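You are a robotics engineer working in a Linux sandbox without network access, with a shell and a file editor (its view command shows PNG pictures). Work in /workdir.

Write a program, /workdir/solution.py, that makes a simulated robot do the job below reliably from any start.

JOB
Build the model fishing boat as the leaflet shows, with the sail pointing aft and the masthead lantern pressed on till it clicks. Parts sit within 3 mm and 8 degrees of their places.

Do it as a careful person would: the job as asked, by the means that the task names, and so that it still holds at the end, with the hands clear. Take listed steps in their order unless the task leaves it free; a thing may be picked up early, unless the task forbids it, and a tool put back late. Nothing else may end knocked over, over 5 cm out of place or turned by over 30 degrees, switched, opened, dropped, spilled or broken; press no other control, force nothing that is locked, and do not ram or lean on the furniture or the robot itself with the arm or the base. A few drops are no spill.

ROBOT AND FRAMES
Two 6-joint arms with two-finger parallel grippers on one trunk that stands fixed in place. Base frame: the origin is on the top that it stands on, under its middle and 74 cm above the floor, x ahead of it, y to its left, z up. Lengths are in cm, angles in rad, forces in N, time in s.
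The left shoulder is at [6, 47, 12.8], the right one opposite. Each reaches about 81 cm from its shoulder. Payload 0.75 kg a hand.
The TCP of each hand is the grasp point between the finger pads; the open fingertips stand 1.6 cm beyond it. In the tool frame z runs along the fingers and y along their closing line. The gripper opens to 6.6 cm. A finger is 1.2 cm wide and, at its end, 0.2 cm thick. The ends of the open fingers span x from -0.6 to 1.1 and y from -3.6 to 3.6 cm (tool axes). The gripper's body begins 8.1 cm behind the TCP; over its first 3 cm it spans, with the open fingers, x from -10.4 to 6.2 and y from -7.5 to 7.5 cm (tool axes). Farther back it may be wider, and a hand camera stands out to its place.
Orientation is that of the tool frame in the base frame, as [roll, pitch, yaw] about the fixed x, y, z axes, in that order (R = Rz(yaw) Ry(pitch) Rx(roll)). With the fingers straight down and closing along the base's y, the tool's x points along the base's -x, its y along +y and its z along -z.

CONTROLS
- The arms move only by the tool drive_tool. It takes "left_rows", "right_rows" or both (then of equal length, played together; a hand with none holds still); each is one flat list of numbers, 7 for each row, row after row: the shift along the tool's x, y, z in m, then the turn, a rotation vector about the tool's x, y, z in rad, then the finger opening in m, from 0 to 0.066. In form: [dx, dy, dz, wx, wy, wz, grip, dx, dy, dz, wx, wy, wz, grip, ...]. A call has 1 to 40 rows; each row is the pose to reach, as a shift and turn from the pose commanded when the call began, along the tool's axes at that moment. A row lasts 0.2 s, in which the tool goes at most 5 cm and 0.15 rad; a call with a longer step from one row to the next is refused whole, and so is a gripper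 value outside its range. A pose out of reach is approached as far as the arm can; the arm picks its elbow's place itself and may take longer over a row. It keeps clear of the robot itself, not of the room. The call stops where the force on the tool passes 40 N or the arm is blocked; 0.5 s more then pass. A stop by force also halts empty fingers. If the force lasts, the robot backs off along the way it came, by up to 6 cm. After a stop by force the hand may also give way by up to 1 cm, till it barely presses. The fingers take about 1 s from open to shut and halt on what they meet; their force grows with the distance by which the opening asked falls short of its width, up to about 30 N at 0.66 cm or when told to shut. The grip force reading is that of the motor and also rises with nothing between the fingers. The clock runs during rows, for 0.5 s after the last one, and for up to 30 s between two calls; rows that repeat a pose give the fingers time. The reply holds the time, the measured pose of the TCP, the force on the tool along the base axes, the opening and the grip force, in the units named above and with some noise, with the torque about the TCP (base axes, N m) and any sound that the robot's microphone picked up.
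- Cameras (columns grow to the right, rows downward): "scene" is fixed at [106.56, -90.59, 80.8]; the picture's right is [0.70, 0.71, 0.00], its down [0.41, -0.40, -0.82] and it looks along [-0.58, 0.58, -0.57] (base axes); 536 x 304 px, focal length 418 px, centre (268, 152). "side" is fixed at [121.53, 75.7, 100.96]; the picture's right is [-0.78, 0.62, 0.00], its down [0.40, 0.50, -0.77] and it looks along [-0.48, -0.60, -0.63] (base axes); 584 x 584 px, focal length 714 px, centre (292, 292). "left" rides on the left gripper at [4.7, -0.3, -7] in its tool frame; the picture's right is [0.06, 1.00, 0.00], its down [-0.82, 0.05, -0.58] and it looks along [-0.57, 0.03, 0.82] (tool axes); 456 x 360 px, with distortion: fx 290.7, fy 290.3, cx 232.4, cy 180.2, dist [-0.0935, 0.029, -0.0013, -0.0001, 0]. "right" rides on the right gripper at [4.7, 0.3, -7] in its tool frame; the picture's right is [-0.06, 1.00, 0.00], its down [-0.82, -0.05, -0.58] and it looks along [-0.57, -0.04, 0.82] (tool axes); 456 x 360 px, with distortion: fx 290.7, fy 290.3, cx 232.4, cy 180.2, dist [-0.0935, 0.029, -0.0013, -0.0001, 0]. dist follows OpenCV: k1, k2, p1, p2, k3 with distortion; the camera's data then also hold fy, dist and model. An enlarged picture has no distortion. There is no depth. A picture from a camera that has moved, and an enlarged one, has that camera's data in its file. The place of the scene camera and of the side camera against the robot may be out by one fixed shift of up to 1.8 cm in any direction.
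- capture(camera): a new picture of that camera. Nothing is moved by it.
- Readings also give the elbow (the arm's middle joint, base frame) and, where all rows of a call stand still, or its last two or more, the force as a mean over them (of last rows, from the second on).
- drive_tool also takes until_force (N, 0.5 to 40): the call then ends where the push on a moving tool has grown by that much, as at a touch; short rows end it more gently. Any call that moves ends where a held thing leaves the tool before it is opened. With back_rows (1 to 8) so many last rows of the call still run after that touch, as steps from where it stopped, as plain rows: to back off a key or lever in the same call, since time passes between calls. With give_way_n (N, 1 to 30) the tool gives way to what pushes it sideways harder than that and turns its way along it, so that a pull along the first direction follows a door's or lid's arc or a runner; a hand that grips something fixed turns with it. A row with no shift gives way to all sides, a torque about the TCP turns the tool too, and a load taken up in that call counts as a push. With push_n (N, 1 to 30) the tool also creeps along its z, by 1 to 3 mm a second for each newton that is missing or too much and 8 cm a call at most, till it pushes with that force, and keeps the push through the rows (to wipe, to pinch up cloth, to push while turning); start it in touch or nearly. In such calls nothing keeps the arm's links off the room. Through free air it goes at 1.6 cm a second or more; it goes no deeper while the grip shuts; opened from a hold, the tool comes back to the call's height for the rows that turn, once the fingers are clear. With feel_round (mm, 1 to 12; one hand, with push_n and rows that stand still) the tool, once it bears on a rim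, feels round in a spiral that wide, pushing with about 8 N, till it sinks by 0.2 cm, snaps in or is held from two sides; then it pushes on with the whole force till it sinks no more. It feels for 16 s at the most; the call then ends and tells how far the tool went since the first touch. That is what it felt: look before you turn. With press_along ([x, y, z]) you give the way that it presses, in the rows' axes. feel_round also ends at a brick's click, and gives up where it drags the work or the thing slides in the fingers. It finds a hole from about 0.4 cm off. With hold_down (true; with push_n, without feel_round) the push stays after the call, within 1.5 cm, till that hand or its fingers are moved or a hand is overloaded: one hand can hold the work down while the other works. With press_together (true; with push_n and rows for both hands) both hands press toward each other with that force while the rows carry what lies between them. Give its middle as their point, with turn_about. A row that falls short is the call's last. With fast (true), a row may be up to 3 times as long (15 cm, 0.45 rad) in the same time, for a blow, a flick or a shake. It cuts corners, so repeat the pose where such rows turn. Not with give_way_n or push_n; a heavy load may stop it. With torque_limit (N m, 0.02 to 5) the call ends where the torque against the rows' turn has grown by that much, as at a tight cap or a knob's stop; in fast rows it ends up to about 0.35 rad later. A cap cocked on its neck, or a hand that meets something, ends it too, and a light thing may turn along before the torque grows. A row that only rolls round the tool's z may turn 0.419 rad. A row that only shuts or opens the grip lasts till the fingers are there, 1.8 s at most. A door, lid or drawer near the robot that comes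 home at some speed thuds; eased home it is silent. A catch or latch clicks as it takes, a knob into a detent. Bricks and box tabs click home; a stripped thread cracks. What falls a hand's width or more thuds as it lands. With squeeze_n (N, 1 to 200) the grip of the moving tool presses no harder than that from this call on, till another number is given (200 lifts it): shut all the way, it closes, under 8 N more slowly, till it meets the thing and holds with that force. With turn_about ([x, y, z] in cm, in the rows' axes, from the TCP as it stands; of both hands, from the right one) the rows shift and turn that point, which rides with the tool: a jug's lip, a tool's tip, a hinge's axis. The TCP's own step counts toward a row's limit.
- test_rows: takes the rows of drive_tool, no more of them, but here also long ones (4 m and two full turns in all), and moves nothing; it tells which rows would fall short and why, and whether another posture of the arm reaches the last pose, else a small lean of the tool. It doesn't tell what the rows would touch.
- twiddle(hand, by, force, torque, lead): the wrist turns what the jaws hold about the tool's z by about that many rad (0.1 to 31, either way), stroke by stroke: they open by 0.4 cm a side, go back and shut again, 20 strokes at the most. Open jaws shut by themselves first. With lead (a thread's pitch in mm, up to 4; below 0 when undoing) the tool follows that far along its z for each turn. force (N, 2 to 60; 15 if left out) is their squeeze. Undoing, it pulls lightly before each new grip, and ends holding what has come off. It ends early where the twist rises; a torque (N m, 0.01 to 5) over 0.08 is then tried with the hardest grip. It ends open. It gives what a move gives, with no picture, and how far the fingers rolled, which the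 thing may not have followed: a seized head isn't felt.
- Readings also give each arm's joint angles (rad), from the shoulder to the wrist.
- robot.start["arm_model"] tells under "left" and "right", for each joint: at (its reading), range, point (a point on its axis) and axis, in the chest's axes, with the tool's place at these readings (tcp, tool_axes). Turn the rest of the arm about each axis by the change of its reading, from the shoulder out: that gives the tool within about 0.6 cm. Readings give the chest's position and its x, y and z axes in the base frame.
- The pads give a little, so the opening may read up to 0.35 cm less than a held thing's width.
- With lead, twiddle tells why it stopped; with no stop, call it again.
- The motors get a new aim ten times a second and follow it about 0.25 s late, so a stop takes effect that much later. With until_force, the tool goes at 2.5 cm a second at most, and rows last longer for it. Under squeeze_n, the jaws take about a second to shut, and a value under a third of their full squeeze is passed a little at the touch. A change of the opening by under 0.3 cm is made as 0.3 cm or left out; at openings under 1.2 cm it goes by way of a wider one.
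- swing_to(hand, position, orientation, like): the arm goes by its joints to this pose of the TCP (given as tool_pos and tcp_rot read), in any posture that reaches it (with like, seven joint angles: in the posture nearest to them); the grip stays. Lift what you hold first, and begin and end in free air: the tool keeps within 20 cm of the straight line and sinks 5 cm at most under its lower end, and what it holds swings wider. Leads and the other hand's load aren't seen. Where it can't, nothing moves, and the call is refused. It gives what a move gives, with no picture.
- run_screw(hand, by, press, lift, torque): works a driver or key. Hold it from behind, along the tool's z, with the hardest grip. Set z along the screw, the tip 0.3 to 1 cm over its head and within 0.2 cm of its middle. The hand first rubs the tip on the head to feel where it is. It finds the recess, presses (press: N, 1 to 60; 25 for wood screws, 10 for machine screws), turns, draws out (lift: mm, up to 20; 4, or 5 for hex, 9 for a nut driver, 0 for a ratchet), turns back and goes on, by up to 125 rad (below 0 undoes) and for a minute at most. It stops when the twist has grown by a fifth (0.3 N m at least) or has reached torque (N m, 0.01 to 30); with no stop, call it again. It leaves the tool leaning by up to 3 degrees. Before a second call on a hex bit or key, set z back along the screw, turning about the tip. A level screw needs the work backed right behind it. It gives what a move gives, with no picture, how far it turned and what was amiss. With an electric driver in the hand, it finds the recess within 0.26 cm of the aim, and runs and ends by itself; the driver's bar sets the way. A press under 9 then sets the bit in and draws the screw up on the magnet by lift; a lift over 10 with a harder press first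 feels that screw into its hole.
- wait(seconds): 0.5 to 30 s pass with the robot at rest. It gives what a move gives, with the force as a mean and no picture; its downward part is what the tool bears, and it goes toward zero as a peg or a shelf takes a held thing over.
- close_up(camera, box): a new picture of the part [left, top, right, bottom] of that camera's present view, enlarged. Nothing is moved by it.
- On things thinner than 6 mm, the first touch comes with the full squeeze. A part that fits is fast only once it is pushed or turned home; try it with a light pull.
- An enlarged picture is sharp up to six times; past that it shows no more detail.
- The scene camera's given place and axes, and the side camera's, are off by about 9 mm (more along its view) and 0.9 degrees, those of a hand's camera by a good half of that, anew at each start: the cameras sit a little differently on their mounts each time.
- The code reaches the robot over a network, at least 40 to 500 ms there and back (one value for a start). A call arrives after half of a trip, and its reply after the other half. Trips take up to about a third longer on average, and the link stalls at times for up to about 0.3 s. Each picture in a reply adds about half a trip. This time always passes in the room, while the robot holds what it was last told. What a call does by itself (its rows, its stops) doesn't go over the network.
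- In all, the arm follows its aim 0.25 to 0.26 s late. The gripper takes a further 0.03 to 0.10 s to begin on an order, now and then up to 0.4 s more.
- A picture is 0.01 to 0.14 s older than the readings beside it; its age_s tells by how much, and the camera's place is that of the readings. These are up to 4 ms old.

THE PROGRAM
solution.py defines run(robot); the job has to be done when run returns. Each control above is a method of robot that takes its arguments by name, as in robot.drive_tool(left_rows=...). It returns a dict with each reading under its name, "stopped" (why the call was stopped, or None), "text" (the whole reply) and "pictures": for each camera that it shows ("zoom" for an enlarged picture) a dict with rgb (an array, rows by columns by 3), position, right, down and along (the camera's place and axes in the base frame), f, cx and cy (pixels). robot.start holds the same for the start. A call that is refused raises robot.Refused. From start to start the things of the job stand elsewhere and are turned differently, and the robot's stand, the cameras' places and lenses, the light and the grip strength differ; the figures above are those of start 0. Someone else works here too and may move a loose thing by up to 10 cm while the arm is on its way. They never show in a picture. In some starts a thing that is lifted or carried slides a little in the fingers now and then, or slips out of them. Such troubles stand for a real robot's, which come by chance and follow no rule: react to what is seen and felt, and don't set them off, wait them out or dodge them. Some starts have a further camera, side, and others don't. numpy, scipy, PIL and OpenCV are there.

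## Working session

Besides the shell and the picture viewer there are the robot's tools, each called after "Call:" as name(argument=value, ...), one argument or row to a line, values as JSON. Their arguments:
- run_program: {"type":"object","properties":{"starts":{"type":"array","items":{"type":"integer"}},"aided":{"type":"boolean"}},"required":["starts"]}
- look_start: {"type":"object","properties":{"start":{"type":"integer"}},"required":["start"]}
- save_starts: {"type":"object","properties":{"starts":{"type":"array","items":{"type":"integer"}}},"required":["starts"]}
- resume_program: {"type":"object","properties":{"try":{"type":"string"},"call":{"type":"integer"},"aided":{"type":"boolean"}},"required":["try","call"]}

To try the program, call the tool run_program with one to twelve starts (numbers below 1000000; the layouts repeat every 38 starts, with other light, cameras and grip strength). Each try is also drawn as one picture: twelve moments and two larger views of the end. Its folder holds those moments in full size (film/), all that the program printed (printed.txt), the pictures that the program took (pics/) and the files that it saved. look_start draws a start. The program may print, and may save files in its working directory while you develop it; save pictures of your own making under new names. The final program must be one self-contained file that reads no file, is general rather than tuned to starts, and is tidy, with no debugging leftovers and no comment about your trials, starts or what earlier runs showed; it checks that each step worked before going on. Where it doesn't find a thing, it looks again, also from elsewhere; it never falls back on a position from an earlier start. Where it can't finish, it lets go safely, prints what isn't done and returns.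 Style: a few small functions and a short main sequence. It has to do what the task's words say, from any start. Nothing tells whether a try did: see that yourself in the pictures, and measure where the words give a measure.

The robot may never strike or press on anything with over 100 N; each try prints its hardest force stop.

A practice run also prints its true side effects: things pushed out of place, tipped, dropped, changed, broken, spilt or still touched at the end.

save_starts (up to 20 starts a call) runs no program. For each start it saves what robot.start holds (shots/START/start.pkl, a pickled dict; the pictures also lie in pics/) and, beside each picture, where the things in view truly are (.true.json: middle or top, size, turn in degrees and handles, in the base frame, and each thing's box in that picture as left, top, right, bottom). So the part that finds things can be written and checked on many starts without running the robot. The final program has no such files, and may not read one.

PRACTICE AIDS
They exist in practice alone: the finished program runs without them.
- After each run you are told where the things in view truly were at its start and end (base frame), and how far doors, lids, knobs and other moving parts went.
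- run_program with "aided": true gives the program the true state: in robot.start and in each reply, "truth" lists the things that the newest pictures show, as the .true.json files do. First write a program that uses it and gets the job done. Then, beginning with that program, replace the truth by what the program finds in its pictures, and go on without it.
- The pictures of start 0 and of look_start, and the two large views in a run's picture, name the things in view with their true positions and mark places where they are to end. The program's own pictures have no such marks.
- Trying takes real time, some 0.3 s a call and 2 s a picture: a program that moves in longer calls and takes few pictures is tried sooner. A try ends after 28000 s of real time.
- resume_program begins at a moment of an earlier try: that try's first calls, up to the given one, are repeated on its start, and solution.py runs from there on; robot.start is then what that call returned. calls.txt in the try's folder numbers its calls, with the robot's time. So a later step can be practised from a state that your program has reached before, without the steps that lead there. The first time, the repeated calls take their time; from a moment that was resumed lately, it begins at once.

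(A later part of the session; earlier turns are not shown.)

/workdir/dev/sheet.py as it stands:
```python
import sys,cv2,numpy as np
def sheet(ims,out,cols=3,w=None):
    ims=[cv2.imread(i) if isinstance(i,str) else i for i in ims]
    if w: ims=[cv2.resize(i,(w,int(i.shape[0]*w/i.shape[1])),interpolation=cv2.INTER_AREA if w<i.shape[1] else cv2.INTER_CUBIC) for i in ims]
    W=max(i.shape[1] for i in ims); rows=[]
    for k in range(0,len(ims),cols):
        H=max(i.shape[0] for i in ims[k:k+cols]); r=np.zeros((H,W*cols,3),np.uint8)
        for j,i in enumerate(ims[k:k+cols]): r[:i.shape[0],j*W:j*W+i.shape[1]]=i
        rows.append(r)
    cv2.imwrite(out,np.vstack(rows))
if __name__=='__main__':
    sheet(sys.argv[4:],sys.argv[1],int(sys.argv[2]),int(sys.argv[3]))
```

```bash
cd /workdir && cat src/f_bench.py src/g_plan.py
```

```text
# ---------------------------------------------------------------- what is on the table

def level(shift, turn):
    """Slack of a body that slides on a level top."""
    return [shift, shift, 0, 0, 0, turn]


def loose(shift, turn):
    return [shift] * 3 + [turn] * 3


class Bench:
    """The robot, its cameras and all that is known about the things in front of it."""

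    def __init__(self, robot):
        self.robot = robot
        self.arms = [Arm(robot, side) for side in ("right", "left")]
        self.cameras = [Body(name, local=camera_pose(picture)) for name, picture in robot.start["pictures"].items()
                        if name in ("scene", "side")]
        self.table = Body("table", Shape(block(80, 140, -3, 0, TABLE, 30, outlined=False)), at())
        self.hull, self.leaflet = Body("hull", hull_shape()), Body("leaflet", leaflet_shape())
        self.trays = [Body("tray", tray_shape()) for _ in self.arms]
        self.holders = {"foremast": Body("round holder", Shape(rod(1.505, 0, 1.42, WOOD, bevel=0.08))),
                        "sail": Body("square holder", Shape(block(2.66, 2.66, 0, 1.75, WOOD)))}
        self.parts = {part.name: part for part in kit()}

    def things(self, *but):
        """Everything on the table whose place is known."""
        everything = [self.hull, self.leaflet, *self.trays, *self.holders.values(), *self.parts.values()]
        return [body for body in everything if body.local is not None and body not in but]

    def bodies(self, *but):
        return self.things(*but) + [body for body in (self.table, *(arm.hand for arm in self.arms)) if body not in but]

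    def carrier(self, part):
        return self.parts.get(part.carrier, self.hull)

    def seat(self, part):
        return self.carrier(part).pose @ part.seat

    def nearest_arm(self, body):
        return min(self.arms, key=lambda arm: norm(body.place - arm.shoulder[:3, 3]))

    def view(self, camera, point=None, radius=None):
        """A new picture, enlarged about a point if one is given; None if the camera cannot see that point."""
        if point is None:
            return View(self.robot.capture(camera=camera.name)["pictures"][camera.name], camera)
        whole = View(self.robot.start["pictures"][camera.name], camera)
        half = max(radius * whole.scale(point), whole.size[1] / 12)
        box = np.clip(whole.project(point) + [[-half], [half]], 0, whole.size)
        if (box[1] - box[0]).min() < 0.7 * half:
            return None
        return View(self.robot.close_up(camera=camera.name, box=box.ravel().tolist())["pictures"]["zoom"], camera)

    def close_ups(self, point, radius):
        return [view for view in (self.view(camera, point, radius) for camera in self.cameras) if view]

    def locate(self, body, views, guesses, reach, step):
        """The likeliest pose of a body within a level shift of one of the guesses, with its score."""
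        others = [other for other in self.things(body) if other not in self.trays]
        return scan(views, body, others, guesses, reach, step)[0] if views else (0.0, None)


def find_furnishings(bench):
    """Finds hull, trays and leaflet, and makes the fixed cameras agree about them."""
    views = [bench.view(camera) for camera in bench.cameras]
    given = [camera.local for camera in bench.cameras]
    hulls = [bench.locate(bench.hull, [view], [at(48, 0, 0, yaw) for yaw in range(0, 360, 8)], 26, 0.8) for view in views]
    score, bench.hull.local = max(hulls, key=lambda entry: entry[0])
    if score < 0.35:
        raise Trouble("the hull is not to be seen")
    for view in views:
        search(view, [bench.hull], bench.bodies(), {view.camera: loose(1.5, 0.01)}, 9 * view.scale(bench.hull.place))

    def agree(spread):
        slack = {camera: loose(1.5, 0.012) for camera in bench.cameras} | {body: level(3, 0.1) for body in bench.things()}
        return Fit(views, bench.things(), bench.bodies(), slack, spread, given + [body.local for body in bench.things()])

    agree(0.8)
    for body, x, y, yaws in ((bench.trays[0], 50, -32, range(0, 180, 6)), (bench.trays[1], 50, 32, range(0, 180, 6)),
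                             (bench.leaflet, 20, 0, range(50, 135, 4))):
        score, body.local = bench.locate(body, views, [at(x, y, 0, yaw) for yaw in yaws], 22, 1.0)
        note(body.name, round(score, 2))
        if score < 0.25:
            raise Trouble(f"a {body.name} is not to be seen")
    agree(1.0)
    tiles = {body: bench.close_ups(body.place + (0, 0, 3), 16) for body in (*bench.trays, bench.hull)}
    views = sum(tiles.values(), [])
    note("agree", agree(0.3).support())
    return tiles


def turns(period, step=10):
    return np.arange(0, period or 1, step)


def find_on_trays(bench, tiles, body, period):
    found = [(*bench.locate(body, tiles[tray], [at(*tray.place[:2], TRAY_Z, yaw) for yaw in turns(period)], 14, 0.3 if period else 0.18), tiles[tray])
             for tray in bench.trays]
    score, body.local, views = max(found, key=lambda entry: entry[0])
    support = Fit(views, [body], bench.bodies(body) + [body], {body: level(0.5, 0.2 * bool(period))}, 0.3).support()
    note(body.name, [round(f[0], 2) for f in found], support)
    return views


def find_parts(bench, tiles):
    """Finds the parts on the trays, large ones first, so that small ones are not taken for pieces of them."""
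    for part in sorted(bench.parts.values(), key=lambda part: -part.shape.radius):
        holder = bench.holders.get(part.name)
        if holder:
            both = Body(part.name, Shape(part.shape.recipe + holder.shape.recipe))
            views = find_on_trays(bench, tiles, both, part.period)
            part.local = holder.local = both.local
            Fit(views, [part, holder], bench.bodies(), {part: [0.03, 0.03, 0, 0.03, 0.03, 0.03], holder: level(0.1, 0.05)}, 0.25)
        else:
            find_on_trays(bench, tiles, part, part.period)
    slack = {camera: loose(0.5, 0.005) for camera in bench.cameras} | {body: level(0.1, 0.01) for body in bench.things()}
    note("all", Fit(sum(tiles.values(), []), bench.things(), bench.bodies(), slack, 0.1).support())


def calibrate(bench, arm):
    """Finds how the hand camera sits, from the fingers, and where the hand truly is in a few postures."""
    tray = bench.trays[bench.arms.index(arm)]
    for body, swing, pitch in ((tray, 0, 5), (tray, 50, 20), (tray, -50, 20), (bench.hull, 15, 25)):
        heading = np.degrees(np.arctan2(*(body.place - arm.shoulder[:3, 3])[1::-1])) + swing
        back = (22 - body.middle[2]) * np.tan(np.radians(pitch + 20))
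        stations = [pointing(apply(at(*body.place, heading), (-back - more, 0, 22)), heading, pitch) for more in range(0, 16, 3)]
        joints = arm.joints_for(np.array(stations))
        usable = np.isfinite(strain(joints)) & (clearance(arm, joints, OPEN, bench.bodies(arm.hand), enough=5) > 4)
        if not usable.any():
            continue
        travel(bench, arm, stations[usable.argmax()], margin=4)
        view = bench.view(arm.camera)
        if not arm.sightings:
            mount = [arm.camera.local]
            search(view, [arm.hand], [arm.hand], {arm.camera: loose(0.5, 0.002)}, 50)
            note("fingers", Fit([view], [arm.hand], [arm.hand], {arm.camera: loose(0.5, 0.006)}, 0.5, mount).support(), (arm.camera.local - mount[0])[:3, 3])
        expected, slack = [arm.hand.pose], {arm.hand: loose(1.0, 0.06)}
        search(view, bench.things(), bench.bodies(), slack, 50, np.arange(-6, 7, 2))
        fit = Fit([view], bench.things(), bench.bodies(), slack, 0.6, expected)
        note("cal", fit.support(), difference(arm.hand.pose, expected[0]))
        if fit.support() > 0.55:
            arm.learn(fit.covariance[arm.hand])
    if len(arm.sightings) < 2:
        raise Trouble(f"the {arm.side} hand's camera does not make out the table")


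# ---------------------------------------------------------------- choosing grasps and ways

@functools.cache
def hand_points(opening):
    """Points all over the gripper and its camera."""
    points = [(5.2 + x, y, z - 7.8) for x, y, z in itertools.product((-1.2, 0, 1.2), repeat=3)]
    for corners in hand_shape(opening).solids:
        gap = 1.0 if corners[:, 2].max() > 0 else 1.8
        counts = [int(norm(corners[k] - corners[0]) / gap) + 2 for k in (1, 3, 4)]
        for level in np.linspace(corners[:4], corners[4:], counts[2]):
            points += [p for a, b in np.linspace(level[[0, 1]], level[[3, 2]], counts[1]) for p in np.linspace(a, b, counts[0])]
    return np.array(points)


def room(clouds, obstacles, enough):
    """For each cloud of points, how far it stays from the obstacles, counted up to enough."""
    gaps = np.full(len(clouds), float(enough))
    low, high = clouds.min((0, 1)), clouds.max((0, 1))
    for body in obstacles:
        middle, within = body.middle, body.shape.radius + enough
        if norm(middle - middle.clip(low, high)) < within:
            cloud, point = np.nonzero(norm(clouds - middle, axis=2) < within)
            np.minimum.at(gaps, cloud, body.shape.distance(apply(inv(body.pose), clouds[cloud, point]), enough))
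    return gaps


def clearance(arm, joints, opening, obstacles, load=None, enough=2.5):
    """For each joint position, how far the arm and its load stay from the obstacles, counted up to enough."""
    points = hand_points(round(opening, 1))
    if load:
        points = np.vstack([points, apply(load.local, load.shape.samples)])
    return np.minimum(room(carried(arm.hand_at(joints), points), obstacles, enough),
                      room(arm.limbs(joints), obstacles, enough + LIMB_RADIUS) - LIMB_RADIUS)


def strain(joints):
    """How awkward these joint positions are; infinite outside the joints' range."""
    inside = ((joints > JOINT_RANGE[0]) & (joints < JOINT_RANGE[1])).all(-1)
    cost = 4 * (0.8 - joints[..., 2]).clip(0) ** 2 + 0.5 * joints[..., 3] ** 2 + 0.1 * joints[..., 5] ** 2
    return np.where(inside, cost, np.inf)


def slant(pitch):
    """How awkward it is to work with the fingers at this pitch."""
    return ((pitch - 15) / 25) ** 2


def easiest(arm, hands, rise, opening, obstacles, limit):
    """Of these hand poses, the one that the arm comes down on best from rise cm above, and its cost."""
    joints = arm.joints_for(np.array([at(z=z) for z in np.linspace(0, rise, 2 + int(rise / 2))]) @ np.array(hands)[:, None])
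    strains, best = strain(joints).max(1), (np.inf, None)
    for k in np.argsort(strains):
        if strains[k] >= min(best[0], limit):
            break
        room = clearance(arm, joints[k], opening, obstacles, enough=1.5).min()
        cost = strains[k] + 2 * (1.5 - room) ** 2 if room > 0.3 else np.inf
        if cost < best[0]:
            best = cost, hands[k]
    return best


def travel(bench, arm, hand, margin=2.0):
    """Takes the hand to this pose by the lowest way that keeps clear of everything."""
    start, goal = arm.joints, arm.joints_for(hand)
    obstacles = bench.bodies(arm.hand, arm.load)
    opening = arm.opening if arm.load else max(arm.opening, arm.grip)
    ends = clearance(arm, np.array([start, goal]), opening, obstacles, arm.load, margin)
    ways = []
    for rises in sorted(itertools.product((0, 3, 7, 12, 18, 25), repeat=2), key=sum):
        up, down = (arm.joints_for(np.array([at(z=z) @ end for z in (rise / 3, 2 * rise / 3, rise)])).clip(*JOINT_RANGE)
                    for rise, end in zip(rises, (arm.hand.pose, hand)))
        way = [*up, *down[::-1], goal]
        joints = arm.glide(way, 4.0)
        places = arm.hand_at(joints)[:, :3, 3]
        needed = np.minimum(ends[0] + 0.25 * norm(places - arm.hand.place, axis=1), ends[1] + 0.25 * norm(places - hand[:3, 3], axis=1))
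        ways.append(((needed.clip(None, margin) - clearance(arm, joints, opening, obstacles, arm.load, margin)).max(), way))
        if ways[-1][0] < 0.3:
            break
    shortfall, way = min(ways, key=lambda entry: entry[0])
    if shortfall > 0.7 * margin:
        raise Trouble(f"there is no clear way for the {arm.side} arm")
    arm.remainder = np.eye(4) if norm(hand[:3, 3] - arm.hand.place) > 8 else arm.remainder
    arm.follow(arm.glide(way, 3.5))


def jaw_width(width):
    return min(width + 2.2, OPEN)


def plan(bench, arm, part):
    """The best way for this arm to take a part to its seat: cost, hand poses at both ends, width gripped."""
    seat, obstacles = bench.seat(part), bench.bodies(arm.hand, part)
    alike = [at(yaw=yaw) for yaw in range(0, 360, part.period or 12)]
    sides = [(yaw, width) for k, width in enumerate(part.widths) for yaw in range(90 * k, part.period or 1, 180)]
    if part.name == "sail":
        sides = [(yaw, part.widths[0]) for yaw in range(0, 360, 15)]
    best = np.inf, None, None, None
    for pitch, height, (yaw, width) in itertools.product((20, 12, 28, 4, 35, 41, 47, 55, 65), part.heights, sides):
        grasp, cost = pointing((0, 0, height), yaw, pitch), slant(pitch)
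        if cost < best[0]:
            putting, put = easiest(arm, [seat @ turn @ grasp for turn in alike], part.travel + 2, jaw_width(width), obstacles, best[0] - cost)
            taking, take = easiest(arm, [part.pose @ turn @ grasp for turn in alike], 4, jaw_width(width), obstacles, best[0] - cost - putting) if put is not None else (np.inf, None)
            if cost + putting + taking < best[0]:
                best = cost + putting + taking, take, put, width
    return best


def awkwardness(bench, part, hulls):
    """For each hull pose, a quick estimate of how hard the part's arm finds it to reach the part's seat."""
    arm, pitches = bench.nearest_arm(part), np.arange(10, 55, 7)
    seat = part.seat if part.carrier == "hull" else bench.carrier(part).seat @ part.seat
    places = carried(hulls @ seat, np.array([(0, 0, part.heights[0])]))[:, 0]
    facing = spin("z", np.arctan2(*(places - arm.shoulder[:3, 3]).T[1::-1]))
    facing[:, :3, 3] = places
    joints = np.vstack([arm.joints_for(facing @ pointing((0, 0, 0), 0, pitch)) for pitch in pitches])
    costs = strain(joints) + (LIMB_RADIUS + 2 - room(arm.limbs(joints), [bench.leaflet], LIMB_RADIUS + 2)) ** 2
    return (costs.reshape(len(pitches), -1).T + slant(pitches)).min(1)


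def on_table(places):
    return np.array([at(x, y, 0, yaw) for x, y, yaw in places])


def crowding(bench, hulls):
    """For each hull pose, a cost for coming near other things."""
    stand, _, sides = bench.hull.shape.solids[:3]
    rim = np.vstack([*np.linspace(stand[:4], np.roll(stand[:4], 1, 0), 6, endpoint=False), sides])
    return (2.5 - room(carried(hulls, rim), [body for body in bench.things() if bench.hull not in body.chain()], 2.5)) ** 2


def berth(bench):
    """Where the hull should stand (x, y, yaw) for each arm to reach the seats of its parts; None if it stands well."""
    bow = np.sign(bench.holders["foremast"].place[1])
    places = np.array(list(itertools.product(np.arange(38, 52, 1.5), np.arange(-6, 7, 1.5), bow * np.arange(70, 95, 8))))
    hulls = np.vstack([on_table(places), [bench.hull.pose]])
    costs = sum(awkwardness(bench, part, hulls) ** 2 for part in bench.parts.values() if not part.parent)
    costs += np.r_[4 * crowding(bench, hulls[:-1]) + 0.7, 0 if 63 < bow * yaw_of(bench.hull.pose) < 105 else np.inf]
    note("berth", places[costs[:-1].argmin()], costs[:-1].min(), costs[-1])
    return [*places, None][costs.argmin()]


def hull_grasp(bench, route):
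    """How far along the route one grasp on the hatch frame gets, with that arm, grasp and width gripped."""
    best = np.inf, 0, None, None, None
    others = [body for body in bench.things() if bench.hull not in body.chain()]
    for arm, heading, pitch in itertools.product(bench.arms, (90, 270, 0, 180), (12, 20, 28, 35, 42, 48)):
        grasp, width = pointing((2.4, 0, DECK_Z + 0.2 + pitch / 150), heading, pitch), 3.45 if heading % 180 else 4.45
        joints = arm.joints_for(at(z=2) @ route @ grasp)
        reached = np.argmax(np.r_[strain(joints), np.inf] > 3)
        if reached > max(1, best[1] - 3):
            reached = np.argmax(np.r_[clearance(arm, joints[:reached], OPEN, others), 0] < 0.7)
            cost = strain(joints[:reached + (not reached)]).max() + slant(pitch) + width - reached
            hand = apply(bench.hull.pose @ grasp, hand_points(jaw_width(width)))
            if reached > 1 and cost < best[0] and room(hand[None], bench.things(*others), 1) > 0.1:
                best = cost, reached, arm, grasp, width
    return best[1:]


def hull_move(bench, goal):
    """The next move of the hull towards the goal: its route, and the arm, grasp and width for it."""
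    start = np.array([*bench.hull.place[:2], goal[2] + (yaw_of(bench.hull.pose) - goal[2] + 180) % 360 - 180])
    ways = [np.vstack([np.linspace(start, via, 8, endpoint=False), np.linspace(via, goal, 9)])
            for x, y, k in itertools.product((-3, 0, 3, 6), (-6, -3, 0, 3, 6), (-0.45, 0, 0.45))
            for via in [(start + goal) / 2 + (x, y, k * (goal - start)[2])]]
    for way in sorted(ways, key=lambda way: crowding(bench, on_table(way)).sum() + norm(np.diff(way, axis=0) * (0.2, 0.2, 0.02), axis=1).sum()):
        route = on_table(way)
        if crowding(bench, route[2:]).max() < 3:
            reached, *grip = hull_grasp(bench, route)
            if reached == len(route) or reached > 4 and reached + hull_grasp(bench, route[reached - 2:])[0] > 15:
                return route[:reached], *grip
    raise Trouble("there is no way to bring the hull within reach")
```

```bash
cd /workdir && cat src/h_work.py dev/hook.py dev/ld.py dev/sub.py
```

```text
# ---------------------------------------------------------------- handling

def look(bench, arm, thing, slack, spread=0.25, fixed=True):
    """Measures the hand, a thing and its neighbours in new pictures. Returns the share of its outline that is seen."""
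    views = [bench.view(arm.camera)] + (bench.close_ups(thing.middle, thing.shape.radius + 2) if fixed else [])
    near = [body for body in bench.things() if norm(body.middle - thing.middle) < body.shape.radius + 10 and body is not bench.leaflet]
    slacks = {body: [0.02, 0.02, 0.005] + [0.02 if body.name in bench.holders else 0.002] * 2 + [0.005] for body in near}
    slacks |= {view.camera: loose(0.02, 0) for view in views[1:]} | {bench.hull: level(0.05, 0.005), arm.hand: loose(0.2, 0.005)}
    before = arm.hand.pose, thing.local
    fit = Fit(views, bench.things(bench.leaflet) + [arm.hand], bench.bodies(), slacks | {thing: slack}, spread)
    note("  look", thing.name, fit.support(thing), fit.support(bench.hull), fit.support(), "hand", difference(arm.hand.pose, before[0]) * UNITS, "thing", difference(thing.local, before[1]) * UNITS)
    if fit.support() > 0.5:
        arm.learn(fit.covariance[arm.hand])
    return fit.support(thing)


def take_hold(bench, arm, thing, grasp, width):
    """Brings the fingers to a grasp on a resting thing, by sight, and shuts them."""
    resting = [0.2, 0.2, 0.01] + [0.02 if thing.name in bench.holders else 0.002] * 2 + [0.03]
    arm.grip = jaw_width(width)
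    travel(bench, arm, at(z=3) @ thing.pose @ grasp)
    if look(bench, arm, thing, resting, 0.4) < 0.45:
        raise Trouble(f"the {thing.name} is not where it was")
    arm.move(at(z=0.4) @ thing.pose @ grasp)
    if look(bench, arm, thing, resting, fixed=False) < 0.4:
        raise Trouble(f"the {thing.name} is not where it was")
    arm.creep(thing.pose @ grasp, FINGERTIPS, 0.1)
    arm.set_grip(0)
    note(" grip", arm.opening, width, arm.reply[arm.side + "_grasp_force"])
    if not -0.45 < arm.opening - width < 0.2:
        raise Trouble(f"the fingers did not get the {thing.name}")
    look(bench, arm, thing, [0.1, 0.1, 0.02, 0.03, 0.03, 0.05], fixed=False)
    thing.ride_on(arm.hand)
    arm.load = thing


def let_go(arm, rise, carrier=None):
    """Relaxes the arm, opens the fingers and lifts them clear."""
    arm.follow([arm.joints] * 2, push=0)
    arm.load.ride_on(carrier)
    arm.load = None
    arm.set_grip(jaw_width(arm.opening))
    arm.move(at(z=rise) @ arm.hand.pose, 1.5)


def berth_hull(bench):
    """Shifts and turns the hull until both arms reach the seats of their parts."""
    hull = bench.hull
    for _ in range(5):
        goal = berth(bench)
        if goal is None:
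            return
        route, arm, grasp, width = hull_move(bench, goal)
        note("hull", arm.side, width, 180 - tilt_of(grasp), route[-1][:2, 3], yaw_of(route[-1]))
        take_hold(bench, arm, hull, grasp, width)
        arm.move(at(z=0.6) @ arm.hand.pose, push=-4)
        note(arm.hand.place - (route[0] @ grasp)[:3, 3], arm.opening)
        arm.follow(arm.glide(arm.joints_for(at(z=0.6) @ route @ grasp), 1.2), push=-4)
        note(arm.hand.place - (route[-1] @ grasp)[:3, 3], arm.opening)
        arm.move(route[-1] @ grasp, 0.3, push=0)
        note(arm.hand.place - (route[-1] @ grasp)[:3, 3], arm.opening)
        let_go(arm, 4)
        hull.local = at(*hull.place[:2], 0, yaw_of(hull.pose))
        look(bench, arm, hull, level(1, 0.05), 0.8)
        travel(bench, arm, arm.home)


def offset(bench, part):
    """How far the part is from its seat: sideways (with its turn), upwards, and its lean in degrees."""
    gap = inv(bench.seat(part)) @ part.pose
    note("  offset", difference(gap, np.eye(4)) * UNITS)
    return norm(gap[:2, 3]) + 0.02 * abs(yaw_of(gap)) * bool(part.period), gap[2, 3], tilt_of(gap)


def over_seat(bench, part, height):
    """The hand pose that holds the part this high over its seat."""
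    return bench.seat(part) @ at(z=height) @ inv(part.local)


def watch(bench, arm, shift=0.05, turn=0.015, fixed=True):
    """Looks at the held part and returns its offset from its seat."""
    if look(bench, arm, arm.load, loose(shift, turn), max(0.2, 2 * shift), fixed) < 0.4:
        raise Trouble(f"the {arm.load.name} has slipped")
    return offset(bench, arm.load)


def pick(bench, part):
    arm = bench.nearest_arm(part)
    cost, take, put, width = plan(bench, arm, part)
    if take is None:
        raise Trouble(f"the {part.name} is out of reach")
    note("PICK", part.name, arm.side, cost, 180 - tilt_of(put), width)
    grasp = inv(bench.seat(part)) @ put
    part.local = take @ inv(grasp)
    for other in bench.arms:
        if other is not arm and norm(other.hand.place - other.home[:3, 3]) > 8:
            travel(bench, other, other.home)
    take_hold(bench, arm, part, grasp, width)
    arm.move(at(z=3.5) @ arm.hand.pose, 1.0)
    return arm


def place(bench, arm, part):
    travel(bench, arm, over_seat(bench, part, part.travel + 1.8))
    watch(bench, arm, 0.25, 0.06)
    arm.move(over_seat(bench, part, part.travel + 0.6))
    for attempt in range(5):
        arm.creep(over_seat(bench, part, part.travel + 0.3), part.local[:3, 3], 0.1)
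        watch(bench, arm)
        arm.creep(over_seat(bench, part, part.travel + 0.15), part.local[:3, 3], 0.05)
        note(" enter")
        arm.shift(np.array([0, 0, -0.75, 0, 0, 0]), part.local[:3, 3], 12)
        aside, above, lean = watch(bench, arm, fixed=False)
        if above < part.travel - 0.25:
            break
        arm.shift(np.array([0, 0, 0.9, 0, 0, 0]), part.local[:3, 3], 5)
    else:
        raise Trouble(f"the {part.name} does not go on")
    for push in (2, 5, 8):
        note(" down", push)
        arm.move(over_seat(bench, part, 0), 0.6, push)
        aside, above, lean = watch(bench, arm)
        if above < 0.1:
            break
    if part.name == "masthead lantern":
        for push in (10, 15, 20, 25, 30):
            arm.follow([arm.joints] * 4, push)
            note("press", push, arm.reply[arm.side + "_contact_force"])
            heard = "click" in arm.reply["text"]
            watch(bench, arm)
            if heard:
                break
    let_go(arm, 3, bench.carrier(part))
    look(bench, arm, part, loose(0.1, 0.03))
    note("DONE", part.name, offset(bench, part))


def run(robot):
    bench = Bench(robot)
    if not restore(bench):
        for arm in bench.arms:
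            arm.swing_home()
        find_parts(bench, find_furnishings(bench))
        for arm in bench.arms:
            calibrate(bench, arm)
            travel(bench, arm, arm.home)
    checkpoint(bench, "calibrated")
    if not bench.parts["cabin"].parent:
        berth_hull(bench)
    for part in bench.parts.values():
        if not part.parent:
            checkpoint(bench, part.name)
            place(bench, pick(bench, part), part)
    for arm in bench.arms:
        travel(bench, arm, arm.home)


# ---- development hook
import os, pickle, time, traceback
cv2.setNumThreads(1)
np.set_printoptions(precision=2, suppress=True, linewidth=200)
UNITS = np.array([1, 1, 1, 57.3, 57.3, 57.3])
_T0 = time.time(); _N = [0, 0]; _TRUTH = {}
_LOG = open("notes.txt", "w", buffering=1)
def note(*a):
    print(f"[{_N[0]} {time.time()-_T0:.0f} {time.process_time():.0f}]", *[round(float(x), 2) if isinstance(x, (float, np.floating)) else "[" + " ".join(f"{v:.2f}".replace("0.", ".", int(abs(v) < .995)) for v in x) + "]" if isinstance(x, (np.ndarray, tuple)) and np.ndim(x) == 1 else x for x in a], file=_LOG)
class _Rec:
    def __init__(s, robot):
        s._r = robot; s.start = robot.start if robot.start.get("time_s", 9) < 1 else _resume()["start"]; s.Refused = robot.Refused; s._f = open("stream.pkl", "wb"); pickle.dump(("start", {}, robot.start), s._f)
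    def __getattr__(s, name):
        def call(**kw):
            if os.path.exists("/workdir/tmp/abort") or os.path.exists("abort"): raise KeyboardInterrupt
            r = getattr(s._r, name)(**kw); _N[0] += 1
            q = dict(r); q["pictures"] = {k: dict(p, rgb=cv2.imencode(".png", p["rgb"])[1]) for k, p in r.get("pictures", {}).items()}
            pickle.dump((name, kw, q), s._f); s._f.flush()
            for t in r.get("truth") or []: _TRUTH[t["name"]] = t
            extra = [l for l in r["text"].splitlines() if l and not l.startswith(("time_s", "left_", "right_", "chest", "left joints allow", "right joints allow"))]
            if extra and not r.get("pictures"): note("TEXT", name, extra)
            return r
        return call
def _draw(view, outs, scale=1.5):
    im = cv2.resize(view.rgb[:, :, ::-1].astype(np.uint8), None, fx=scale, fy=scale, interpolation=cv2.INTER_CUBIC)
    for o in outs:
        if o.view is view:
            for p, s in zip(o.pixels()[0], o.support):
                cv2.circle(im, tuple(np.int32(((p + .5) * scale - .5) * 16)), 10, (0, 255, 0) if s > .4 else (255, 0, 255), -1, cv2.LINE_AA, 4)
    return cv2.resize(im, (int(im.shape[1] * 540 / im.shape[0]), 540), interpolation=cv2.INTER_AREA)
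_fit_init = Fit.__init__
def _fit(self, views, *a, **k):
    _fit_init(self, views, *a, **k); _N[1] += 1
    if views: cv2.imwrite(f"fit_{_N[0]:04d}_{_N[1]:03d}.jpg", np.hstack([_draw(v, self.outlines) for v in views[:4]]), [1, 88])
Fit.__init__ = _fit
def _all(b): return [b.hull, b.leaflet, *b.trays, *b.holders.values(), *b.parts.values(), *b.cameras, *(x for a in b.arms for x in (a.hand, a.camera)), None]
_KEYS = "errors sightings remainder rising trim push grip aim reply".split()
def _resume(): return pickle.load(open("/workdir/tmp/resume.pkl", "rb"))
def checkpoint(b, name):
    A = _all(b); note("CHECKPOINT", name)
    if os.path.exists("/workdir/tmp/stop") or name == globals().get("_UNTIL"): raise KeyboardInterrupt
    pickle.dump(dict(start=b.robot.start, n=_N[0], bodies=[(x.local, A.index(x.parent)) for x in A[:-1]], arms=[{k: getattr(a, k) for k in _KEYS} for a in b.arms]), open(f"state_{_N[0]}.pkl", "wb"))
def restore(b):
    if b.robot._r.start.get("time_s", 9) < 1: return False
    S = _resume(); A = _all(b); _N[0] = S["n"]
    for a, d in zip(b.arms, S["arms"]): a.__dict__.update(d); a.read(a.reply)
    for x, (local, k) in zip(A, S["bodies"]): x.local, x.parent = local, A[k]
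    return True
_run = run
def run(robot):
    try: _run(_Rec(robot))
    except KeyboardInterrupt: pass
    except Exception: note(traceback.format_exc()); print(traceback.format_exc()[-200:])
    note("end")
import sys,pickle,json,time,os,glob
os.environ['OMP_NUM_THREADS']=os.environ['OPENBLAS_NUM_THREADS']='1'
sys.path.insert(0,'/workdir/dev')
for f in sorted(glob.glob('/workdir/src/*.py')): exec(compile(open(f).read(),f,'exec'))
cv2.setNumThreads(1)
from sheet import sheet
np.set_printoptions(precision=3,suppress=True,linewidth=200)
NAMES={'model boat hull':'hull','boat leaflet':'leaflet','cabin block':'cabin','wheelhouse block':'wheelhouse','wheelhouse roof':'roof','boat funnel':'funnel','red side lantern':'red lantern','green side lantern':'green lantern','model lifebuoy':'lifebuoy','foremast':'foremast','mizzen sail':'sail','hatch cover':'hatch cover','model capstan':'capstan','lookout barrel':'barrel','masthead lantern':'masthead lantern','teal parts tray':'tray'}
def draw(view,outs,scale=2):
    im=cv2.resize(view.rgb[:,:,::-1].astype(np.uint8),None,fx=scale,fy=scale,interpolation=cv2.INTER_CUBIC)
    for o in outs:
        if o.view is view and len(o.points):
            for p,s in zip(o.pixels()[0],o.support):
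                cv2.circle(im,tuple(np.int32(((p+.5)*scale-.5)*16)),12,(0,255,0) if s>.4 else (255,0,255),-1,cv2.LINE_AA,4)
    return im
def stream(path):
    f=open(path+'/stream.pkl','rb')
    while True:
        try: yield pickle.load(f)
        except Exception: return
def sub(f,a,b,n=1):
    s=open(f).read(); assert a in s,(f,a); open(f,'w').write(s.replace(a,b,n))
def cut(f,a,b,new):
    s=open(f).read(); i=s.index(a); j=s.index(b,i) if b else len(s); open(f,'w').write(s[:i]+new+s[j:])
```

```bash
cd /workdir && ls runs/014_start12 | head -30; ls runs/014_start12 | grep state; grep -v creep runs/014_start12/notes.txt | tail -70 | cut -c1-170
```

```text
calls.txt
film
film.png
fit_0004_001.jpg
fit_0004_002.jpg
fit_0010_003.jpg
fit_0010_004.jpg
fit_0010_005.jpg
fit_0010_006.jpg
fit_0010_007.jpg
fit_0010_008.jpg
fit_0010_009.jpg
fit_0010_010.jpg
fit_0010_011.jpg
fit_0010_012.jpg
fit_0010_013.jpg
fit_0010_014.jpg
fit_0010_015.jpg
fit_0010_016.jpg
fit_0010_017.jpg
fit_0010_018.jpg
fit_0010_019.jpg
fit_0012_020.jpg
fit_0012_021.jpg
fit_0014_022.jpg
fit_0016_023.jpg
fit_0018_024.jpg
fit_0021_025.jpg
fit_0021_026.jpg
fit_0023_027.jpg
state_125.pkl
state_200.pkl
state_245.pkl
state_28.pkl
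state_284.pkl
state_319.pkl
state_371.pkl
state_50.pkl
state_92.pkl
[255 643 83]   look green lantern 0.76 0.0 0.76 hand [-.02 -.03 -.01 .13 -.09 -.15] thing [-.02 -.02 .00 .13 -.11 -.07]
[260 659 84]   look green lantern 0.79 0.79 0.76 hand [.02 -.02 -.00 -.08 .01 -.04] thing [-.01 .00 .01 .38 .04 -.50]
[260 659 84]   offset [-.04 .17 2.70 -.18 .25 .64]
[269 674 86]   look green lantern 0.75 0.8 0.75 hand [-.01 -.02 .02 -.02 .06 .03] thing [.01 .00 .00 .02 .06 .01]
[269 674 86]   offset [.05 .04 1.21 .16 -.16 .19]
[272 681 86]  enter
[274 688 86]   look green lantern 0.73 0.79 0.76 hand [.02 .01 -.01 .05 -.12 .00] thing [.00 .00 -.00 -.41 -.07 .15]
[274 688 86]   offset [-.04 -.00 .46 .19 -.36 -.04]
[274 688 86]  down 2
[278 699 87]   look green lantern 0.7 0.81 0.76 hand [-.03 .01 .02 -.05 .05 .13] thing [-.00 -.00 .01 .06 .30 -.07]
[278 699 87]   offset [-.02 -.01 -.00 .17 .17 .64]
[284 719 89]   look green lantern 0.75 0.8 0.77 hand [.03 -.05 -.03 .09 -.11 .01] thing [-.02 .00 .03 -1.05 -.06 .13]
[284 719 89]   offset [.01 -.02 .02 -.98 -.11 .79]
[284 719 89] DONE green lantern [.02 .02 .99]
[284 719 89] CHECKPOINT lifebuoy
[284 720 90] PICK lifebuoy right 4.56 11.73 3.0
[288 727 90]   look lifebuoy 0.82 0.0 0.76 hand [-.01 .04 -.02 -.09 .06 -.07] thing [-.01 -.01 -.01 .00 .00 .47]
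[290 729 91]   look lifebuoy 0.82 0.0 0.73 hand [.05 .03 -.03 .00 -.08 .10] thing [.05 .01 .00 -.00 -.00 .08]
[295 735 91]  grip 2.81 3.0 33.0
[296 736 91]   look lifebuoy 0.8 0.0 0.76 hand [.01 -.02 -.02 .28 -.08 -.02] thing [-.02 .01 -.00 -.16 .21 -.52]
[301 749 93]   look lifebuoy 0.67 0.79 0.74 hand [-.00 -.03 .00 .09 .03 -.06] thing [-.04 -.01 .09 1.27 -.70 -1.06]
[301 749 93]   offset [-.04 .08 2.86 -1.54 -.29 .88]
[307 760 94]   look lifebuoy 0.67 0.8 0.75 hand [-.01 .02 .00 -.04 .02 .09] thing [-.01 .00 .01 -.08 -.29 .10]
[307 760 94]   offset [-.01 -.01 1.30 .05 .09 -.17]
[307 760 94]  enter
[309 766 95]   look lifebuoy 0.78 0.8 0.77 hand [-.00 .01 .03 -.07 -.08 -.07] thing [.02 .00 -.03 -.35 -.29 .06]
[309 766 95]   offset [-.06 .03 .53 .22 -.09 -.29]
[309 766 95]  down 2
[313 780 96]   look lifebuoy 0.75 0.81 0.76 hand [-.00 -.01 -.01 .05 .16 .04] thing [-.01 .01 .01 .07 .32 -.03]
[313 780 96]   offset [-.01 -.04 -.00 .17 .33 -.23]
[319 809 98]   look lifebuoy 0.76 0.81 0.76 hand [.03 -.01 -.01 .02 -.09 -.04] thing [-.04 -.03 -.01 -1.32 .07 .21]
[319 809 98]   offset [-.02 -.06 -.01 -1.14 .40 -.01]
[319 809 98] DONE lifebuoy [.06 -.01 1.21]
[319 809 98] CHECKPOINT funnel
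[319 809 98] PICK funnel right 0.06 20.0 2.4
[323 817 99]   look funnel 0.79 0.0 0.75 hand [-.04 .02 .06 -.14 .24 .12] thing [-.01 .00 -.00 .04 -.00 -.13]
[325 820 99]   look funnel 0.78 0.0 0.75 hand [-.08 .01 -.07 -.09 -.16 .09] thing [-.11 .02 -.00 .02 .03 .09]
[328 823 99]  grip 2.2 2.4 33.2
[329 823 99]   look funnel 0.72 0.0 0.74 hand [-.09 -.02 .04 -.12 -.16 -.02] thing [.03 .01 .00 -.19 .04 -.49]
[334 834 101]   look funnel 0.74 0.83 0.75 hand [-.01 .01 -.00 -.06 .07 -.10] thing [.01 -.02 -.03 -.35 .08 -1.63]
[334 834 101]   offset [.06 -.18 3.13 .20 .23 1.12]
[340 845 103]   look funnel 0.75 0.83 0.76 hand [.01 .00 .00 .05 .01 .06] thing [-.01 -.01 .01 -.00 -.15 -.05]
[340 845 103]   offset [-.04 -.04 1.88 .01 -.34 -.02]
[348 858 103]  enter
[350 864 104]   look funnel 0.75 0.84 0.76 hand [-.01 -.00 .02 -.04 -.02 -.02] thing [.02 .02 -.02 -.26 .07 .07]
[350 864 104]   offset [.29 -.19 1.65 -.64 -1.53 -.14]
[354 873 106]   look funnel 0.75 0.83 0.76 hand [.01 -.01 .00 -.03 -.02 -.00] thing [-.02 -.01 .03 .13 -.04 -.02]
[354 873 106]   offset [-.07 -.02 1.91 -.29 -.42 -.06]
[359 882 106]  enter
[361 889 106]   look funnel 0.75 0.84 0.77 hand [-.03 -.02 -.01 .03 -.04 .03] thing [.01 .02 -.03 -.28 -.03 .07]
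[361 889 106]   offset [-.05 .02 1.16 -.33 -1.06 .15]
[361 889 106]  down 2
[365 901 109]   look funnel 0.75 0.83 0.76 hand [.02 .01 -.01 -.05 .07 .04] thing [-.03 .01 .03 -.02 -.26 .15]
[365 901 109]   offset [.03 -.01 .02 .07 -.11 -.11]
[371 918 111]   look funnel 0.72 0.83 0.76 hand [.01 -.01 .04 .13 .04 -.04] thing [-.00 .00 -.00 -.09 -.16 -.71]
[371 918 111]   offset [.03 -.01 .02 -.12 -.15 -.86]
[371 918 111] DONE funnel [.03 .02 .19]
[371 918 111] CHECKPOINT sail
[371 919 111] Traceback (most recent call last):
  File "solution.py", line 1344, in run
    try: _run(_Rec(robot))
         ~~~~^^^^^^^^^^^^^
  File "solution.py", line 1289, in run
    place(bench, pick(bench, part), part)
                 ~~~~^^^^^^^^^^^^^
  File "solution.py", line 1227, in pick
    raise Trouble(f"the {part.name} is out of reach")
<run_path>.Trouble: the sail is out of reach

[371 919 111] end
```

```bash
cd /workdir && tail -75 runs/014_start2/notes.txt | cut -c1-170
```

```text
[322 912 91]   offset [.08 -.06 .94 -.33 -.51 -.11]
[323 917 91]    creep [.05 .13 -.12 .04 .34 .18]
[324 919 91]    creep [-.04 -.09 -.45 -.57 .66 .31]
[325 921 91]    creep [-.04 -.05 -.45 -.36 .62 -.28]
[326 923 91]    creep [-.01 .00 .33 -.30 .45 -.01]
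[327 926 91]    creep [.06 .09 -.04 .03 .21 .06]
[328 928 91]    creep [-.02 -.04 -.20 -.42 .47 -.08]
[329 930 91]    creep [.01 -.02 .09 -.41 .41 .20]
[332 935 93]   look green lantern 0.75 0.81 0.78 hand [.03 -.01 -.00 -.05 .02 -.08] thing [-.00 .00 .00 -.05 -.23 .01]
[332 935 93]   offset [.05 -.01 1.11 -.35 -.72 -.09]
[332 935 93]    creep [-.03 -.04 -.06 -.51 .62 .09]
[333 939 93]    creep [.06 .07 .03 -.03 .31 -.12]
[334 941 93]    creep [.00 -.03 .01 -.37 .55 .11]
[334 941 93]  enter
[336 948 94]   look green lantern 0.75 0.8 0.79 hand [-.07 -.07 .02 .09 -.22 -.01] thing [.00 .00 -.01 -.01 -.05 -.01]
[336 948 94]   offset [.15 .00 .95 -.70 -1.52 -.25]
[337 954 94]    creep [.11 .12 .03 -.74 .97 .31]
[338 956 94]    creep [.03 -.00 -.30 -1.12 1.32 .21]
[339 958 94]    creep [-.07 -.13 -.34 -1.28 1.57 -.32]
[340 959 94]    creep [-.02 -.06 -.18 -1.13 1.38 -.02]
[341 961 94]    creep [-.08 -.01 -.18 -1.02 1.54 .02]
[342 964 94]    creep [.05 .06 .28 -.78 1.08 -.09]
[343 967 94]    creep [.08 .09 .29 -.74 .97 .25]
[344 969 94]    creep [.07 .07 .16 -.68 1.12 -.12]
[348 976 96]   look green lantern 0.76 0.81 0.77 hand [.08 .07 -.02 -.09 .20 .03] thing [-.00 -.00 .01 .04 .10 .02]
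[348 976 96]   offset [.11 -.00 1.20 -.56 -1.11 .07]
[348 976 96]    creep [-.05 -.09 -.15 -.78 .97 -.06]
[349 979 96]    creep [-.12 -.06 -.05 -.70 1.06 .25]
[350 981 96]    creep [.03 -.01 -.06 -.42 .81 -.40]
[350 981 96]  enter
[352 988 96]   look green lantern 0.75 0.8 0.78 hand [-.05 -.02 .03 .08 -.14 .05] thing [.01 -.00 -.02 .03 -.03 -.00]
[352 988 96]   offset [.10 .04 .94 -.77 -1.34 .19]
[353 992 96]    creep [.15 .05 -.36 -.65 .92 -.03]
[354 994 96]    creep [-.07 -.13 -.25 -1.09 1.43 -.21]
[355 996 96]    creep [-.05 -.11 -.25 -1.09 1.42 .08]
[356 998 96]    creep [.12 .12 .11 -.48 .92 .17]
[357 999 96]    creep [-.01 .03 .11 -.71 1.20 .14]
[358 1001 96]    creep [.01 .02 .22 -.58 1.20 -.18]
[359 1003 96]    creep [.10 .05 .25 -.60 .94 -.15]
[360 1005 96]    creep [.00 -.07 -.02 -.88 1.20 -.07]
[363 1009 98]   look green lantern 0.74 0.81 0.77 hand [.02 -.01 .01 -.16 .11 .26] thing [-.01 .00 .02 -.14 .11 .03]
[363 1009 98]   offset [.09 .01 1.21 -.52 -1.10 .55]
[363 1009 98]    creep [-.03 -.09 -.16 -.79 .92 -.55]
[364 1013 98]    creep [-.06 .02 -.11 -.69 1.08 .06]
[365 1014 98]    creep [-.02 .04 .06 -.60 .87 -.11]
[365 1014 98]  enter
[367 1022 98]   look green lantern 0.76 0.8 0.79 hand [-.07 -.03 -.04 .15 -.28 -.16] thing [.00 .00 -.00 -.09 -.07 .03]
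[367 1022 98]   offset [.12 -.04 .92 -1.02 -2.10 -.40]
[368 1027 98]    creep [.02 -.02 -.26 -1.39 1.52 .58]
[369 1028 98]    creep [.13 .10 -.33 -1.08 1.34 .18]
[370 1030 98]    creep [.04 -.01 .11 -1.23 1.59 -.18]
[371 1032 98]    creep [-.06 -.07 .11 -1.42 1.76 .08]
[372 1034 98]    creep [.06 .09 .10 -.99 1.44 -.03]
[373 1036 98]    creep [.04 .06 -.09 -1.04 1.55 -.14]
[376 1040 99]   look green lantern 0.74 0.81 0.78 hand [.08 .04 -.00 -.10 .26 -.11] thing [-.00 -.00 .01 .15 -.10 -.04]
[376 1040 99]   offset [.01 -.04 1.27 -.94 -1.29 .40]
[376 1040 99]    creep [-.04 .00 -.22 -.79 1.38 -.40]
[377 1043 99]    creep [-.05 -.03 -.24 -.95 1.32 -.04]
[378 1045 99]    creep [-.04 -.09 -.06 -1.10 1.38 -.07]
[379 1046 99]    creep [.00 -.02 -.05 -.91 1.21 .19]
[379 1046 99]  enter
[381 1054 100]   look green lantern 0.75 0.79 0.78 hand [-.07 -.00 .01 .07 -.20 .05] thing [-.00 .00 -.01 -.21 .03 .06]
[381 1054 100]   offset [.17 -.01 .91 -.92 -2.38 -.37]
[382 1059 100] Traceback (most recent call last):
  File "solution.py", line 1344, in run
    try: _run(_Rec(robot))
         ~~~~^^^^^^^^^^^^^
  File "solution.py", line 1289, in run
    place(bench, pick(bench, part), part)
    ~~~~~^^^^^^^^^^^^^^^^^^^^^^^^^^^^^^^^
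  File "solution.py", line 1254, in place
    raise Trouble(f"the {part.name} does not go on")
<run_path>.Trouble: the green lantern does not go on

[382 1059 100] end
```

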